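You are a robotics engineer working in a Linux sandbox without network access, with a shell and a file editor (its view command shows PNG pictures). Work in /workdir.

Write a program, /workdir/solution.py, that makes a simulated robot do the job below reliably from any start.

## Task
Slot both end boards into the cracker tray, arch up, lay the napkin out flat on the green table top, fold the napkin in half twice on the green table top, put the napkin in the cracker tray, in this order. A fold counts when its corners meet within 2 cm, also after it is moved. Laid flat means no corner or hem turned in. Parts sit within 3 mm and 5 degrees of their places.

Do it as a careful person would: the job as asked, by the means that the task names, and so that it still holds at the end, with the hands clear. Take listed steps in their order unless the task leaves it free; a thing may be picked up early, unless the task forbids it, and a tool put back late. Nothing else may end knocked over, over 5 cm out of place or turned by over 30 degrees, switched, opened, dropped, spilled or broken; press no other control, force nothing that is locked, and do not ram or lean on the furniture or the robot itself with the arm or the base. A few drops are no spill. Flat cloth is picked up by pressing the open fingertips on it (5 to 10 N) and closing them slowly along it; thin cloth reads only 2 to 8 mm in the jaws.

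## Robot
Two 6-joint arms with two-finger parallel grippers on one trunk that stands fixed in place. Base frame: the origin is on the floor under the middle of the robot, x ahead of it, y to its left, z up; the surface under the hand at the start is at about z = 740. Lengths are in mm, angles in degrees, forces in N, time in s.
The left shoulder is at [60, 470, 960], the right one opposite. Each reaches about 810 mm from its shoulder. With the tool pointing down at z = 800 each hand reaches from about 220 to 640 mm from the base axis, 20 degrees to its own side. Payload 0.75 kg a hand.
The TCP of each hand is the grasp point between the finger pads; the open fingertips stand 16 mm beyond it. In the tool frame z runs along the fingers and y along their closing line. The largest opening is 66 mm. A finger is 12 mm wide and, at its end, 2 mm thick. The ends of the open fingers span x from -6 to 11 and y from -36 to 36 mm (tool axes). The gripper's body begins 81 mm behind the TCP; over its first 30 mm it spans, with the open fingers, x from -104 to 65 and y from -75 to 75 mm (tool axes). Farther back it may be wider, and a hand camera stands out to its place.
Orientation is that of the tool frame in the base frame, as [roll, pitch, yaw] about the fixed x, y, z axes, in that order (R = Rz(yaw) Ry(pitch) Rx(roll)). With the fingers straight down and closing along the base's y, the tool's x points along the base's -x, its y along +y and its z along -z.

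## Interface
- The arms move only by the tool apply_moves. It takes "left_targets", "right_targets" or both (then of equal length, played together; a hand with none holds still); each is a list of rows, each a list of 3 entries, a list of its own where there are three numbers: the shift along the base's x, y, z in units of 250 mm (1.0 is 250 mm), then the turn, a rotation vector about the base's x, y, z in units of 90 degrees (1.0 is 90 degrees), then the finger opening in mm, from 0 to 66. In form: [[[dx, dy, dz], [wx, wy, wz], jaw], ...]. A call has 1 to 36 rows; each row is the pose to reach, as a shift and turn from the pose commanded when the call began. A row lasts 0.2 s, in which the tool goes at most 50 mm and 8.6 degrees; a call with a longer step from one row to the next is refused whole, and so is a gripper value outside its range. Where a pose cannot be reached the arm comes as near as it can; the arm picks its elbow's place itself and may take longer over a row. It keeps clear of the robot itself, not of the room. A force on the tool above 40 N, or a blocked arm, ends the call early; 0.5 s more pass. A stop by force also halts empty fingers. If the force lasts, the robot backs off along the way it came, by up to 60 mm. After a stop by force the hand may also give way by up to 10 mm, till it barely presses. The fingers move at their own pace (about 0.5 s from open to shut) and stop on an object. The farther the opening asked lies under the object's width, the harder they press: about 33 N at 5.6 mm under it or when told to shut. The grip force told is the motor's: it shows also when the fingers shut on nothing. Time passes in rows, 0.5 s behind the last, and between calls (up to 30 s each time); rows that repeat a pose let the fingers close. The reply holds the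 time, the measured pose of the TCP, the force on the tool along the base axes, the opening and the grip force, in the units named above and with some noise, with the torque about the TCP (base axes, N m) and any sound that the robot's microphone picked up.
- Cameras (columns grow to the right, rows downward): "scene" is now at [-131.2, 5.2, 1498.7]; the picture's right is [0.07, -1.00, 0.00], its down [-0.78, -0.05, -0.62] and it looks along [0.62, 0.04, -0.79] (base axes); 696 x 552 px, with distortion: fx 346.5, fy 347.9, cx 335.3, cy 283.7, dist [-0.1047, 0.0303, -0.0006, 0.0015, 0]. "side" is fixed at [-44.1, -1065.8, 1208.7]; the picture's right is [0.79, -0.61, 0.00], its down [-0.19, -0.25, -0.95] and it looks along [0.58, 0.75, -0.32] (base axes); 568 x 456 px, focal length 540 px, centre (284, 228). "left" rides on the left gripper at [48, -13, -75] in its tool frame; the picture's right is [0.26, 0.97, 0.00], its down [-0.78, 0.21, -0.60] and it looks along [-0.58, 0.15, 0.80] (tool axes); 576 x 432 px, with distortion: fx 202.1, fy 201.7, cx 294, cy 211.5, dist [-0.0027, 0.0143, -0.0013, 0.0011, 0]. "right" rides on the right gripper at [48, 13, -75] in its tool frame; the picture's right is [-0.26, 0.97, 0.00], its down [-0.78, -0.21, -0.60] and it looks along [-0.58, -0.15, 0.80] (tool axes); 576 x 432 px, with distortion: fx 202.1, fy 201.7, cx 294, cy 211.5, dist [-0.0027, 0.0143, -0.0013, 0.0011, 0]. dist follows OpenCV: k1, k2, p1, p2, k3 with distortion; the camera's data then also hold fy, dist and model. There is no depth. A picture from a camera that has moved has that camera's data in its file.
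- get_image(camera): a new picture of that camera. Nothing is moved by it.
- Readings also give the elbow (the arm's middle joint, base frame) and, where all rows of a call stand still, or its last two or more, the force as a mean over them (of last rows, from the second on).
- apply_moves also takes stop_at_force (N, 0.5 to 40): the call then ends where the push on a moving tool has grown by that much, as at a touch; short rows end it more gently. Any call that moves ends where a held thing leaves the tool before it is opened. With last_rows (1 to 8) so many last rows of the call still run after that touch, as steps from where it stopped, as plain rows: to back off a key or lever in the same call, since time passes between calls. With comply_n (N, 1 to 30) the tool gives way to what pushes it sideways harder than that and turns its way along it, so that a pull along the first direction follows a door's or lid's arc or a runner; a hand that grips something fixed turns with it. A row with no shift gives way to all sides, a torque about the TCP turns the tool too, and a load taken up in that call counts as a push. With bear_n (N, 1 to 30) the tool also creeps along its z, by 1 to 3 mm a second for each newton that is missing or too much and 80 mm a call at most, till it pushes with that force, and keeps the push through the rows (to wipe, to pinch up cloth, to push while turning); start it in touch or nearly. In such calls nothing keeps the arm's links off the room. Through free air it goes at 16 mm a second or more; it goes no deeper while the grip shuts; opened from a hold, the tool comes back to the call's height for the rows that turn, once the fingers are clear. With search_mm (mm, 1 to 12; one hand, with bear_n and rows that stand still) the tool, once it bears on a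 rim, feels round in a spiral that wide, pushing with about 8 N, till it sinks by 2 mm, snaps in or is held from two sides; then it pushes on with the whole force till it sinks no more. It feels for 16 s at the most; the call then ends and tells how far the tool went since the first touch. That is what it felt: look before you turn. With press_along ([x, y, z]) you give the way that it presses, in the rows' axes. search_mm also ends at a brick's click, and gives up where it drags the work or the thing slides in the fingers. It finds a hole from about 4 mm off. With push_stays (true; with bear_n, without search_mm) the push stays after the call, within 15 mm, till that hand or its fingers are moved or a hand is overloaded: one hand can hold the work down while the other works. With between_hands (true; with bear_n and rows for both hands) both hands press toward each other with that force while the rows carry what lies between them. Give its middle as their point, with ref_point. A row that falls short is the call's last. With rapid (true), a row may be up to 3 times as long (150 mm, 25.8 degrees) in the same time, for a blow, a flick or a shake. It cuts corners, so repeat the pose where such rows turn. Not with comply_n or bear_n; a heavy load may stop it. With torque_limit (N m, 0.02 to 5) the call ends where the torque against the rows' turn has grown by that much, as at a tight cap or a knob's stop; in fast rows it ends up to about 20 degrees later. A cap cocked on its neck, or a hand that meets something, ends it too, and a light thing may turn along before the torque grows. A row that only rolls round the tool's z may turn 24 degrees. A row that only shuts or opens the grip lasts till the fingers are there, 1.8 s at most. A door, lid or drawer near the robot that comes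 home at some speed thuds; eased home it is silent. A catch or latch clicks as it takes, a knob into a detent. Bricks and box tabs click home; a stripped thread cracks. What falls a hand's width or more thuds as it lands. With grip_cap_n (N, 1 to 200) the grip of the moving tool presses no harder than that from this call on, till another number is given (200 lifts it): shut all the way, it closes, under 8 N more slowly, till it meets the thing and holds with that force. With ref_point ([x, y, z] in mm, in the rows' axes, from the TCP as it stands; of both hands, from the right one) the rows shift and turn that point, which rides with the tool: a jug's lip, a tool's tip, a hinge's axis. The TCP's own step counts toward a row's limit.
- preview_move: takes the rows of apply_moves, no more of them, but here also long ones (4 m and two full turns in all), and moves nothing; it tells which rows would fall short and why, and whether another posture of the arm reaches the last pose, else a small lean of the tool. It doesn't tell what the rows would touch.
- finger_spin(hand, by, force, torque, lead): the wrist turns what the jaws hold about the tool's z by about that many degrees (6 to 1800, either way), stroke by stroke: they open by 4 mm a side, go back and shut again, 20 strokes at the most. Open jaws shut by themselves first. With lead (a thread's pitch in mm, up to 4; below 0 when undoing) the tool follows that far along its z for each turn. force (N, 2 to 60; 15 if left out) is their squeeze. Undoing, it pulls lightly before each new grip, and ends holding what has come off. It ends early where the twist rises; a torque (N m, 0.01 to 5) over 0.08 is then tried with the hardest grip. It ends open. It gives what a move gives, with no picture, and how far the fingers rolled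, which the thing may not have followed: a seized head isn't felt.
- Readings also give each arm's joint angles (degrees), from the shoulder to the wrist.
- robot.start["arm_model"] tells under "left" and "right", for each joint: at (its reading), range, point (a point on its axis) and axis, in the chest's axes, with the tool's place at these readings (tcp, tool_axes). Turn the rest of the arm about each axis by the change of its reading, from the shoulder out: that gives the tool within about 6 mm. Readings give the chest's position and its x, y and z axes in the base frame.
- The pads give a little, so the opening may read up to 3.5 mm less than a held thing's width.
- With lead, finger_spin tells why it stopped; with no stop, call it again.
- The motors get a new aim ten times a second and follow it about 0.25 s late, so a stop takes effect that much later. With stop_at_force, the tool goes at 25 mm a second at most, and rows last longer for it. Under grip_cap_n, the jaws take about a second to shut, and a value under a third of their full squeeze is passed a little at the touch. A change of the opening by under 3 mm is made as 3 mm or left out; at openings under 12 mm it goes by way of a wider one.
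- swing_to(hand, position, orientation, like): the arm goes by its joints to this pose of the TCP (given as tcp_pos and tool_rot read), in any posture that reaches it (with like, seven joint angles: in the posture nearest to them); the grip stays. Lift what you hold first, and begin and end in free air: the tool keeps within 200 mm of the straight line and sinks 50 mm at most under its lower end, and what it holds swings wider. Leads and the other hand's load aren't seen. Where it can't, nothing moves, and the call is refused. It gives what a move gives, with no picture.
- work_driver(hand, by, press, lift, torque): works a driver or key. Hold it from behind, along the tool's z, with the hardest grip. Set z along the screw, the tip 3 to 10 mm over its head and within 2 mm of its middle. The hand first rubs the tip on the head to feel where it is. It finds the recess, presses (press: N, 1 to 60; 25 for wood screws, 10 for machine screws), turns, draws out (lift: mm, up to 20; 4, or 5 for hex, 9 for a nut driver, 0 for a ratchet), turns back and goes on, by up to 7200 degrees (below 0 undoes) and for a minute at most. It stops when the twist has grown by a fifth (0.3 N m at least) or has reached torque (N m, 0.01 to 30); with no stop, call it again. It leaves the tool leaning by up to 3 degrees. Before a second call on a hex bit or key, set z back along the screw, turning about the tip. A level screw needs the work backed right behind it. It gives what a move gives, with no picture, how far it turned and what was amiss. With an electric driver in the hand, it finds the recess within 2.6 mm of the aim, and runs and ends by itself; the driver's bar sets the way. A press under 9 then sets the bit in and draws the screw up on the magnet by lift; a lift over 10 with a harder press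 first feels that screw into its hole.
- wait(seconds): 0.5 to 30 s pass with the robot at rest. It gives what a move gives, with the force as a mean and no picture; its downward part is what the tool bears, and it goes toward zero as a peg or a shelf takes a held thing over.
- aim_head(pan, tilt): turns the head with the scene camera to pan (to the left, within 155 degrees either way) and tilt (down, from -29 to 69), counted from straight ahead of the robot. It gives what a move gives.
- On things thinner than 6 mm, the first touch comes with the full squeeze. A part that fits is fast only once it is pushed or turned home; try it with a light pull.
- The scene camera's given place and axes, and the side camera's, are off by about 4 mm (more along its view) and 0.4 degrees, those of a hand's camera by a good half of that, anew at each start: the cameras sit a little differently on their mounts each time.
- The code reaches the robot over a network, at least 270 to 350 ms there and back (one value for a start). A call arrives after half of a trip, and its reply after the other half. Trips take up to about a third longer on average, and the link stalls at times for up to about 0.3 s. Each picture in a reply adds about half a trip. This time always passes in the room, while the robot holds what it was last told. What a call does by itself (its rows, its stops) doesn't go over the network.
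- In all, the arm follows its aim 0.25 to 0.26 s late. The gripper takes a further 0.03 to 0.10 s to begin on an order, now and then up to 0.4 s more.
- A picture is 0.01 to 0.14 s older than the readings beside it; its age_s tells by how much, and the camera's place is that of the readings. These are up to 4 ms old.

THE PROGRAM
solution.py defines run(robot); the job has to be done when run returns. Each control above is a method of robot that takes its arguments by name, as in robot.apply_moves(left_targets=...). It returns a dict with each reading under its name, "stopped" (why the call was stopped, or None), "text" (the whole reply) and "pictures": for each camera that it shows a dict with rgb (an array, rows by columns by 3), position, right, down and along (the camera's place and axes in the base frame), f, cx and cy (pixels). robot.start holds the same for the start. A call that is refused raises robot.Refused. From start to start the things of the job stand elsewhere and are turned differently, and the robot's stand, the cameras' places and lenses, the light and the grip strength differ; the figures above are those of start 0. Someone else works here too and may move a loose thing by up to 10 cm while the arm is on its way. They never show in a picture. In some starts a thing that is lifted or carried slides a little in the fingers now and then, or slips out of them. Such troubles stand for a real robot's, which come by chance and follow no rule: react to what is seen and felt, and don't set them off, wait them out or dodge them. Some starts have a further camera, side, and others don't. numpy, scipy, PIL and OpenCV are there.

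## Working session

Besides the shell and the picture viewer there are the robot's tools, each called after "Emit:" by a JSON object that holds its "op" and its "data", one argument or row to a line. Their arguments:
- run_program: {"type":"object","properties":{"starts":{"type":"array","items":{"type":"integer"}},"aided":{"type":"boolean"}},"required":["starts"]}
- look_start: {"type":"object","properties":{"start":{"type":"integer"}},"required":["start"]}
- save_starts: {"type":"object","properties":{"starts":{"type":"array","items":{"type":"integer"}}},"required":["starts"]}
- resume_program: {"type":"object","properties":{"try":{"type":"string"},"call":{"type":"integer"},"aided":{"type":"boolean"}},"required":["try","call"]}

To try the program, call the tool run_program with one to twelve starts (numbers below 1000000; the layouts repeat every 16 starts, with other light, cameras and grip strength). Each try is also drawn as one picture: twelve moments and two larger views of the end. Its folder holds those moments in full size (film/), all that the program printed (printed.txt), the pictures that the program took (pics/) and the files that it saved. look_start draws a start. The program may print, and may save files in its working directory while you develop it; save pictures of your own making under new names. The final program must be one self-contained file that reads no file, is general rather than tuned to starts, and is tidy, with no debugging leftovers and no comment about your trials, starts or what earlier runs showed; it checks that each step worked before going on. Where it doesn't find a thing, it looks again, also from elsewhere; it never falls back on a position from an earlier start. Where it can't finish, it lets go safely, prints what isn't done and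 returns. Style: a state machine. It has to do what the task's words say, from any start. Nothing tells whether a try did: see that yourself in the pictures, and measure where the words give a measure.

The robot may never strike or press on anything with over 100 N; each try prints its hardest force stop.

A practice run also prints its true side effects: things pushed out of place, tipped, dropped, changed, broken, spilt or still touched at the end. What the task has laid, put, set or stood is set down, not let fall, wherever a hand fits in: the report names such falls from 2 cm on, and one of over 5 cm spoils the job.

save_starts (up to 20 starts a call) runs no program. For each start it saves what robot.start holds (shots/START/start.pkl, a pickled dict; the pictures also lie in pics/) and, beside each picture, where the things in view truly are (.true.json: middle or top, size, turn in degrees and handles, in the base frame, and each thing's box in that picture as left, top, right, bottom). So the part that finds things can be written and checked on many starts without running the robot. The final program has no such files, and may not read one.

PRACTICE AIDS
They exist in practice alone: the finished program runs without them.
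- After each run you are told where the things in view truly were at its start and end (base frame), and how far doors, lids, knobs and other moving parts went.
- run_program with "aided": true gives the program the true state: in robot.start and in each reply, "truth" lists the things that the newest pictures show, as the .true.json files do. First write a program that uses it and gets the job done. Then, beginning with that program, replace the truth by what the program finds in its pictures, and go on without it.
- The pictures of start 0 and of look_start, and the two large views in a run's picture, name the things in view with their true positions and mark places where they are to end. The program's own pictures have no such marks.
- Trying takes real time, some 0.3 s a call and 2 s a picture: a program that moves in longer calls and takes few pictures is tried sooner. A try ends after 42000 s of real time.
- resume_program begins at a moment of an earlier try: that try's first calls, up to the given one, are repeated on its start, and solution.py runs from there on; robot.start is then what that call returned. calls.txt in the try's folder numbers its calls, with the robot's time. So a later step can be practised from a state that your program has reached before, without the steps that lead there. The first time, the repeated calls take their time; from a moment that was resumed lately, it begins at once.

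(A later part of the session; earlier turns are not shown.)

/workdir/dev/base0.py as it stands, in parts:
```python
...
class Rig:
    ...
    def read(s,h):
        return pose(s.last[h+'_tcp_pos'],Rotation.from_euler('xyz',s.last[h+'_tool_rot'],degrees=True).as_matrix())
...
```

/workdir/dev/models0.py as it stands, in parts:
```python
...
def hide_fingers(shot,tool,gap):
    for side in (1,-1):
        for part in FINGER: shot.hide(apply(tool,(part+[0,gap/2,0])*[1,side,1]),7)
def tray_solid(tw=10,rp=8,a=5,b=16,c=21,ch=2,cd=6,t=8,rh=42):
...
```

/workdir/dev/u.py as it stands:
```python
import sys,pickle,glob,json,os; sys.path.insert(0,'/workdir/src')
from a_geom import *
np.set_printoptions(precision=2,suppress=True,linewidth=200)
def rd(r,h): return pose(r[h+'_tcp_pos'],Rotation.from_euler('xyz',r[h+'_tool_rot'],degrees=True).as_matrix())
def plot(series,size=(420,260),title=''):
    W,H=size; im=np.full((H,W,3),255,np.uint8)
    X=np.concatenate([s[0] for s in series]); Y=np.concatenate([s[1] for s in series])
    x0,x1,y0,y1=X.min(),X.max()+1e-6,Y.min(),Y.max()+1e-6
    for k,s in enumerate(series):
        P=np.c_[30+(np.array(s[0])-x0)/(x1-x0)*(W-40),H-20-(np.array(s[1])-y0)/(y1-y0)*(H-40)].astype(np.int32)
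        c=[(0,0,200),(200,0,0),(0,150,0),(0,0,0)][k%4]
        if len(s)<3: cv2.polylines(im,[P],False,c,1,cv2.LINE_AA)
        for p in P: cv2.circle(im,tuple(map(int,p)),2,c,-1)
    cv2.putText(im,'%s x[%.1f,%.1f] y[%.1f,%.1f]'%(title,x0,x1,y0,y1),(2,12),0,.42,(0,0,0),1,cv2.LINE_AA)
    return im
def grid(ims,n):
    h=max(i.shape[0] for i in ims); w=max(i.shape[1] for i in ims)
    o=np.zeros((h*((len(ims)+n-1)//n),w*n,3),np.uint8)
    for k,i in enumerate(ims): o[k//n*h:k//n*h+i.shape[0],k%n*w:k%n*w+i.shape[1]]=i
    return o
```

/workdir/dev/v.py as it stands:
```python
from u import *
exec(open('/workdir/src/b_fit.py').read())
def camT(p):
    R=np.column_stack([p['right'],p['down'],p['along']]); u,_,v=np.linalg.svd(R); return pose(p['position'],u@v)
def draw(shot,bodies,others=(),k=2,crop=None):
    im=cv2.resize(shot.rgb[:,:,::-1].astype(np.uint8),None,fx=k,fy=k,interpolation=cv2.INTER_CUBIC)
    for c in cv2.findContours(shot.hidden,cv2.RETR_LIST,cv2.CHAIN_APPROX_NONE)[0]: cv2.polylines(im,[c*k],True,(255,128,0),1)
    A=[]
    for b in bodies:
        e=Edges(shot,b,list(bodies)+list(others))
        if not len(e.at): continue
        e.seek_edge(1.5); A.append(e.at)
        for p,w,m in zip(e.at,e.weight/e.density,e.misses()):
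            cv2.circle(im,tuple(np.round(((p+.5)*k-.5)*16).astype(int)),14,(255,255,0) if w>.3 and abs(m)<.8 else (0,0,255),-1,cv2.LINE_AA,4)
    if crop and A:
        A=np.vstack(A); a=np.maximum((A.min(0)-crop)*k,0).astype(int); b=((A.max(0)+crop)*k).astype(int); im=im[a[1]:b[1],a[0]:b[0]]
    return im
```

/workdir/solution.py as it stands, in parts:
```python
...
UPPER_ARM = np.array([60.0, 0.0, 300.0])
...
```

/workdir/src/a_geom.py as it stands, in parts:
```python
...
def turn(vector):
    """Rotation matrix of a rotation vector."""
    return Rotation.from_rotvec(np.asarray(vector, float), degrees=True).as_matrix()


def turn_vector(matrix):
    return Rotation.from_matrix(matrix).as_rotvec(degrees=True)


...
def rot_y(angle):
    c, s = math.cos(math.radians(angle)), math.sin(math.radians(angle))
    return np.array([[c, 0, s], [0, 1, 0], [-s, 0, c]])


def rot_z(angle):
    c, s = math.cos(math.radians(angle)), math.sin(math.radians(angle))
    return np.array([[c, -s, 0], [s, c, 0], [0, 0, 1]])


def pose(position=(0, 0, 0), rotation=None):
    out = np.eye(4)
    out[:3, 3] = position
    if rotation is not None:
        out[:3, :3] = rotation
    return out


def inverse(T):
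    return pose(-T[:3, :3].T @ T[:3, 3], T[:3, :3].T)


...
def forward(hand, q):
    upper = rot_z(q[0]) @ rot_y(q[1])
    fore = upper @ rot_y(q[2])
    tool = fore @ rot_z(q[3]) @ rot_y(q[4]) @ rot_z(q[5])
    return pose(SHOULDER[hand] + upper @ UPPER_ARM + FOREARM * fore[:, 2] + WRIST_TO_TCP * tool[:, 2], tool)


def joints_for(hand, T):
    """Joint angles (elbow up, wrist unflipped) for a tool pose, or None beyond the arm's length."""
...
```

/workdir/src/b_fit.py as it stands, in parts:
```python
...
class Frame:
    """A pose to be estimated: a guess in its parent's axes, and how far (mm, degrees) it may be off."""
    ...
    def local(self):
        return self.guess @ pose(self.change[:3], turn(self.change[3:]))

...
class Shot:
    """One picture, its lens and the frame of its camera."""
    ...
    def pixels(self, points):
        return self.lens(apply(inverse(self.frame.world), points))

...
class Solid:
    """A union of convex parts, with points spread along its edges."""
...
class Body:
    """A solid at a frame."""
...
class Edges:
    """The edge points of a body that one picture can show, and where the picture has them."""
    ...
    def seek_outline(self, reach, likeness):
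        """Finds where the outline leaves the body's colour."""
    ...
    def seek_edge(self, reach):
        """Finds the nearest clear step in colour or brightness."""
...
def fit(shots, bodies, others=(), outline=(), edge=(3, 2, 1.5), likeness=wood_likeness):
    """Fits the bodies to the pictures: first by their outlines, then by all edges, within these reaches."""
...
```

View /workdir/v/a.png

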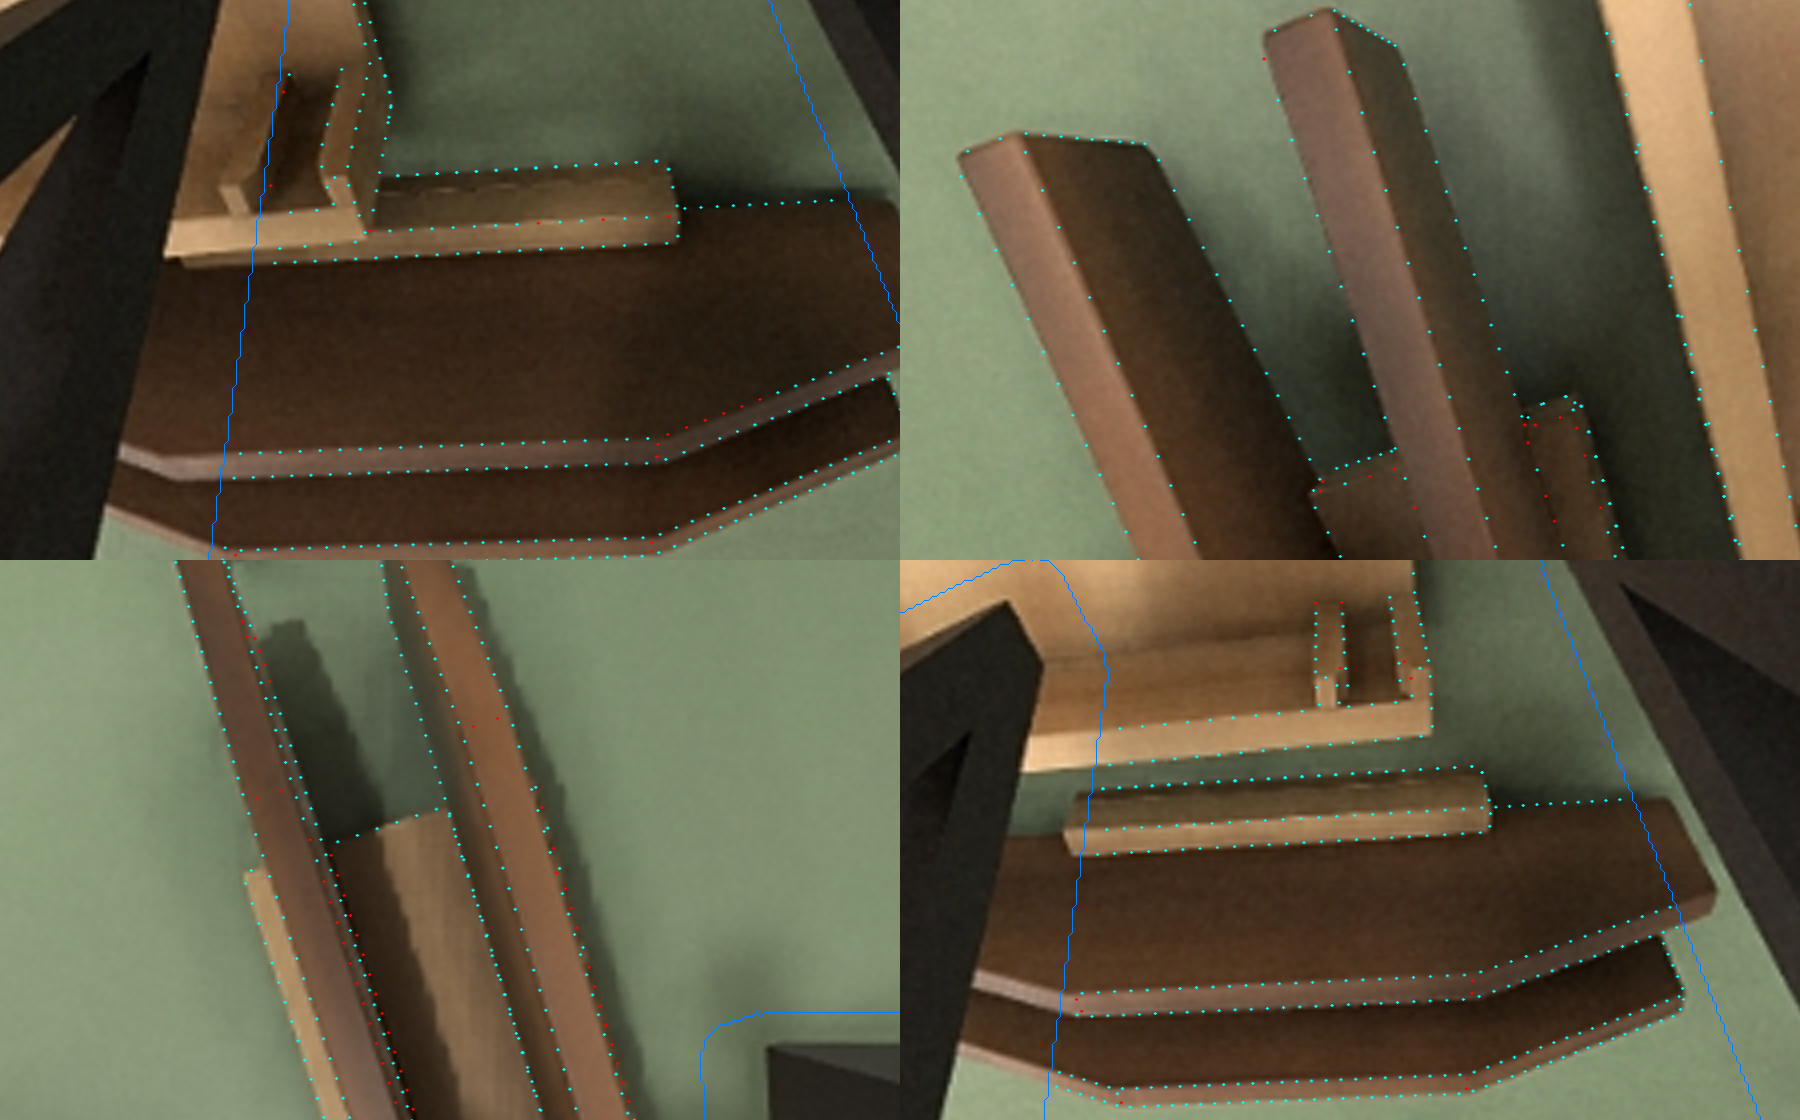

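```bash
cd /workdir/dev
cat > t7.py <<'EOF'
from v import *
exec(open('models0.py').read())
TR=tray_solid(10,8,6.1,17.8,24)
def load(run,yaw):
    L=pickle.load(open(f'/workdir/runs/{run}/log.pkl','rb')); out=[]
    for e in L:
        r=e[1]
        if 'time' in r: last=r
        if 'right' in r.get('pictures',{}):
            p=r['pictures']['right']; tool=rd(last,'right'); M=inverse(tool)@camT(p)
            hf=Frame(tool,15,6); sh=Shot(p,Frame(M,parent=hf)); hide_fingers(sh,tool,66)
            tp=[t for t in r['truth'] if t['name']=='cracker tray' and 'centre' in t][0]['centre']
            tf=Frame(pose([tp[0],tp[1],740],rot_z(yaw)))
            ag=fit([sh],[Body(TR,tf)],outline=(30,20,10,5))
            out.append((joints_for('right',tool),M,inverse(tf.world)@sh.frame.world,tf.world,hf.error))
    return out
def grav(q):
    up=rot_y(q[1]); fo=up@rot_y(q[2]); to=fo@rot_z(q[3])@rot_y(q[4])
    e=up@UPPER_ARM; f=fo[:,2]*300; t=to[:,2]*100; g=np.array([0,0,-1.])
    m5=np.cross(t,g)*.9; m3=np.cross(f+t,g)*.9+np.cross(f/2,g)*.7; m2=m3+np.cross(e,g)*2.
    return np.array([0,m2[1],m3[1],m5@fo[:,2],m5@(fo@rot_z(q[3]))[:,1],0])/np.array([1,900,450,90,90,1])
for D in(load('004_start5',-97),load('003_start0',-8)):
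  for usesag in(0,1):
    def res(x,raw=False):
        o=[]
        for q,M,C,T,er in D:
            P=forward('right',q+x[:6]+usesag*x[15:21]*grav(q))@M@pose(x[6:9],turn(x[9:12]))
            W=T@pose([x[12],x[13],0],rot_z(x[14]))@C
            k=pose([0,0,130]); a,b=P@k,W@k
            o.append(np.r_[a[:3,3]-b[:3,3],turn_vector(a[:3,:3]@b[:3,:3].T)])
        o=np.array(o)
        return o if raw else np.r_[(o/[1,1,1,.3,.3,.3]).ravel(),x/([3]*6+[2.5]*3+[.3]*3+[.3]*3+[1]*6)]
    x=optimize.least_squares(res,np.zeros(21)).x
    print('off',x[:6],'mount',x[6:12],'tray',x[12:15],'sag',x[15:]); print(' rms',res(x,1).std(0))
  print(res(x,1)[:8]); print(np.array([d[4] for d in D]).mean(0))
EOF
python3 t7.py
```

```text
off [ 1.15 -0.11  0.24 -2.52 -0.59  5.03] mount [-0.2   3.28  3.09  0.08  0.24  0.25] tray [0.08 0.01 0.49] sag [0. 0. 0. 0. 0. 0.]
 rms [0.21 0.31 0.49 0.1  0.12 0.05]
off [ 1.16 -0.01  0.13 -2.51 -0.61  5.05] mount [-0.28  3.32  3.    0.09  0.23  0.24] tray [0.07 0.02 0.48] sag [ 0.   -0.1   0.14  0.09 -0.11  0.  ]
 rms [0.21 0.3  0.5  0.1  0.12 0.04]
[[ 0.29 -0.81 -0.46  0.24  0.05  0.03]
 [ 0.07 -0.17 -0.22  0.01  0.05  0.03]
 [-0.04 -0.32  0.29 -0.04 -0.1   0.02]
 [ 0.04  0.28  0.16 -0.05  0.08  0.04]
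 [ 0.06 -0.09  0.39 -0.02  0.01  0.03]
 [ 0.37 -0.21 -1.58  0.25  0.39 -0.03]
 [-0.15 -0.36  0.46  0.05 -0.03 -0.04]
 [ 0.06  0.11  0.27 -0.04  0.12 -0.  ]]
[1.13 1.09 0.8  0.33 0.32 0.15]
off [-0.62 -0.37  0.55  1.07 -1.16 -0.25] mount [ 4.95 -0.36  1.09 -0.08  0.06 -0.03] tray [ 0.05  0.02 -0.1 ] sag [0. 0. 0. 0. 0. 0.]
 rms [0.41 0.66 0.94 0.38 0.41 0.39]
off [-0.62 -0.11  0.91  1.04 -1.16 -0.21] mount [ 4.99 -0.27  0.86 -0.1   0.09 -0.01] tray [ 0.06  0.03 -0.12] sag [ 0.   -0.25 -0.51 -0.02 -0.15  0.  ]
 rms [0.36 0.66 0.79 0.38 0.42 0.39]
[[-0.49  0.72 -0.25  0.01  0.26 -0.55]
 [-0.08 -0.54  1.3   0.12  0.03 -0.47]
 [ 0.1  -0.79 -0.17  0.09 -0.61  0.4 ]
 [ 0.09  0.92  0.84 -0.13  0.43  0.01]
 [ 0.66 -0.41 -0.92 -0.63  0.46  0.39]
 [ 0.41  0.39 -0.66  0.66 -0.47  0.24]]
[2.08 2.03 1.86 0.74 1.24 0.49]
```

```bash
cd /workdir/dev; cat > t8.py <<'EOF'
from v import *
def verts(p):
    x0,x1,ty,bx0,bx1,by0,by1,ox0,ox1,iy=p
    return np.array([[x0,0,16],[x1,0,16],[x0,ty,16],[x1,ty,16],[bx0,iy,-30],[bx1,iy,-30],[ox0,by0,-30],[ox1,by1,-30]],float)
ED=[(0,1),(0,2),(1,3),(2,3),(0,4),(1,5),(2,6),(3,7)]
p=np.array([1,11,2,-13,20,20,20,-13,20,0.])
pics=[]
for s in range(16):
    d=pickle.load(open(f'/workdir/shots/{s}/start.pkl','rb'))
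    for h in('left','right'):
        P=d['pictures'][h]; sh=Shot(P,Frame(inverse(rd(d,h))@camT(P),[3,3,3],.25)); pics.append((sh,d[h+'_finger_gap']))
P,tool,E=pickle.load(open('cal5.pkl','rb'))[4]; pics.append((Shot(P,Frame(inverse(tool)@camT(P),3,.25)),66))
def dark(sh): return np.clip((0.62-sh.light)/0.25,0,1)
for it in range(4):
    obs=[]
    for i,(sh,g) in enumerate(pics):
        B=[]
        for side in(1,-1):
            S=Solid([(verts(p)+[0,g/2,0])*[1,side,1]],2.0); k=S.points[:,2]>-20; S.points,S.along=S.points[k],S.along[k]; B.append(Body(S,Frame(pose())))
        ag=fit([sh],B,outline=(14,8,4),edge=(),likeness=dark)
        for b,side in zip(B,(1,-1)):
            e=Edges(sh,b,B); e.seek_outline(4,dark(sh)); w=e.weight>0; e.seek_edge(3); w&=e.weight>.3*e.density
            V=(verts(p)+[0,g/2,0])*[1,side,1]
            for loc,f,n in zip(e.local[w],e.found[w],e.normal[w]):
                best=min(((np.linalg.norm(V[a]+np.clip((loc-V[a])@(V[c]-V[a])/((V[c]-V[a])@(V[c]-V[a])),0,1)*(V[c]-V[a])-loc),a,c) for a,c in ED))
                a,c=best[1:]
                if best[0]<.3: obs.append((i,side,g,a,c,(loc-V[a])@(V[c]-V[a])/((V[c]-V[a])@(V[c]-V[a])),*f,*n))
    O=np.array(obs); I=O[:,0].astype(int)
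    def res(x):
        V=verts(x[:10]); P=V[O[:,3].astype(int)]*(1-O[:,5:6])+V[O[:,4].astype(int)]*O[:,5:6]; P[:,1]=(P[:,1]+O[:,2]/2)*O[:,1]; r=np.zeros(len(O))
        for i,(sh,g) in enumerate(pics):
            m=I==i; sh.frame.change=np.r_[x[10+3*i:13+3*i],0,0,0]; r[m]=((sh.pixels(P[m])-O[m,6:8])*O[m,8:]).sum(1)
        return np.r_[r/.5,x[10:]/2.5,(x[:10]-[0,11,2,-13,20,20,20,-13,20,0])/5,(x[-3:]-[-.2,3.28,3.09])/.7]
    x=np.r_[p,np.concatenate([s.frame.change[:3] for s,g in pics])]
    r=optimize.least_squares(res,x,loss='soft_l1',max_nfev=15); p=r.x[:10]; res(r.x); M=r.x[10:].reshape(-1,3)
    print(p,len(O),np.median(np.abs(r.fun[:len(O)]))*.5,M.mean(0),M.std(0),M[-1],M[11],M[1])
sh,g=pics[-1]; B=[]
ims=[]
for sh,g in (pics[-1],pics[0]):
    B=[]
    for side in(1,-1):
        S=Solid([(verts(p)+[0,g/2,0])*[1,side,1]],2.0); k=S.points[:,2]>-20; S.points,S.along=S.points[k],S.along[k]; B.append(Body(S,Frame(pose())))
    ims.append(draw(sh,B,k=3,crop=10))
cv2.imwrite('/workdir/v/a.png',grid(ims,1))
EOF
time python3 t8.py
```

```text
[ -0.98   8.81   2.   -16.86  27.43  20.    21.87 -13.    18.01   3.83] 2583 0.17789725092343875 [ 0.09 -0.16  0.58] [1.54 1.53 2.93] [-0.77  2.71  3.18] [0.29 2.5  3.15] [3.59 0.33 2.93]
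[ -1.25   8.68   2.37 -17.44  24.25  20.    20.   -13.    20.     4.41] 2266 0.21253308404756702 [ 0.01 -0.14  0.44] [1.5  1.34 2.67] [-0.71  2.16  3.44] [0.26 1.98 3.87] [3.03 0.79 1.42]
[ -0.9    9.41   0.76 -17.23  23.19  20.    29.66 -13.    15.86   4.47] 2927 0.21734411072903614 [-0.06 -0.32  0.27] [1.57 1.48 2.71] [-0.95  2.26  3.53] [0.21 2.12 3.3 ] [3.52 0.24 2.99]
[ -1.03   9.41   0.44 -17.24  22.53  20.    23.55 -13.    17.43   4.43] 3473 0.206346994872655 [-0.03 -0.22  0.6 ] [1.53 1.47 3.07] [-0.95  2.46  3.52] [0.22 2.35 3.26] [3.48 0.2  3.14]
real	0m50.180s
user	0m52.395s
sys	0m0.793s
```

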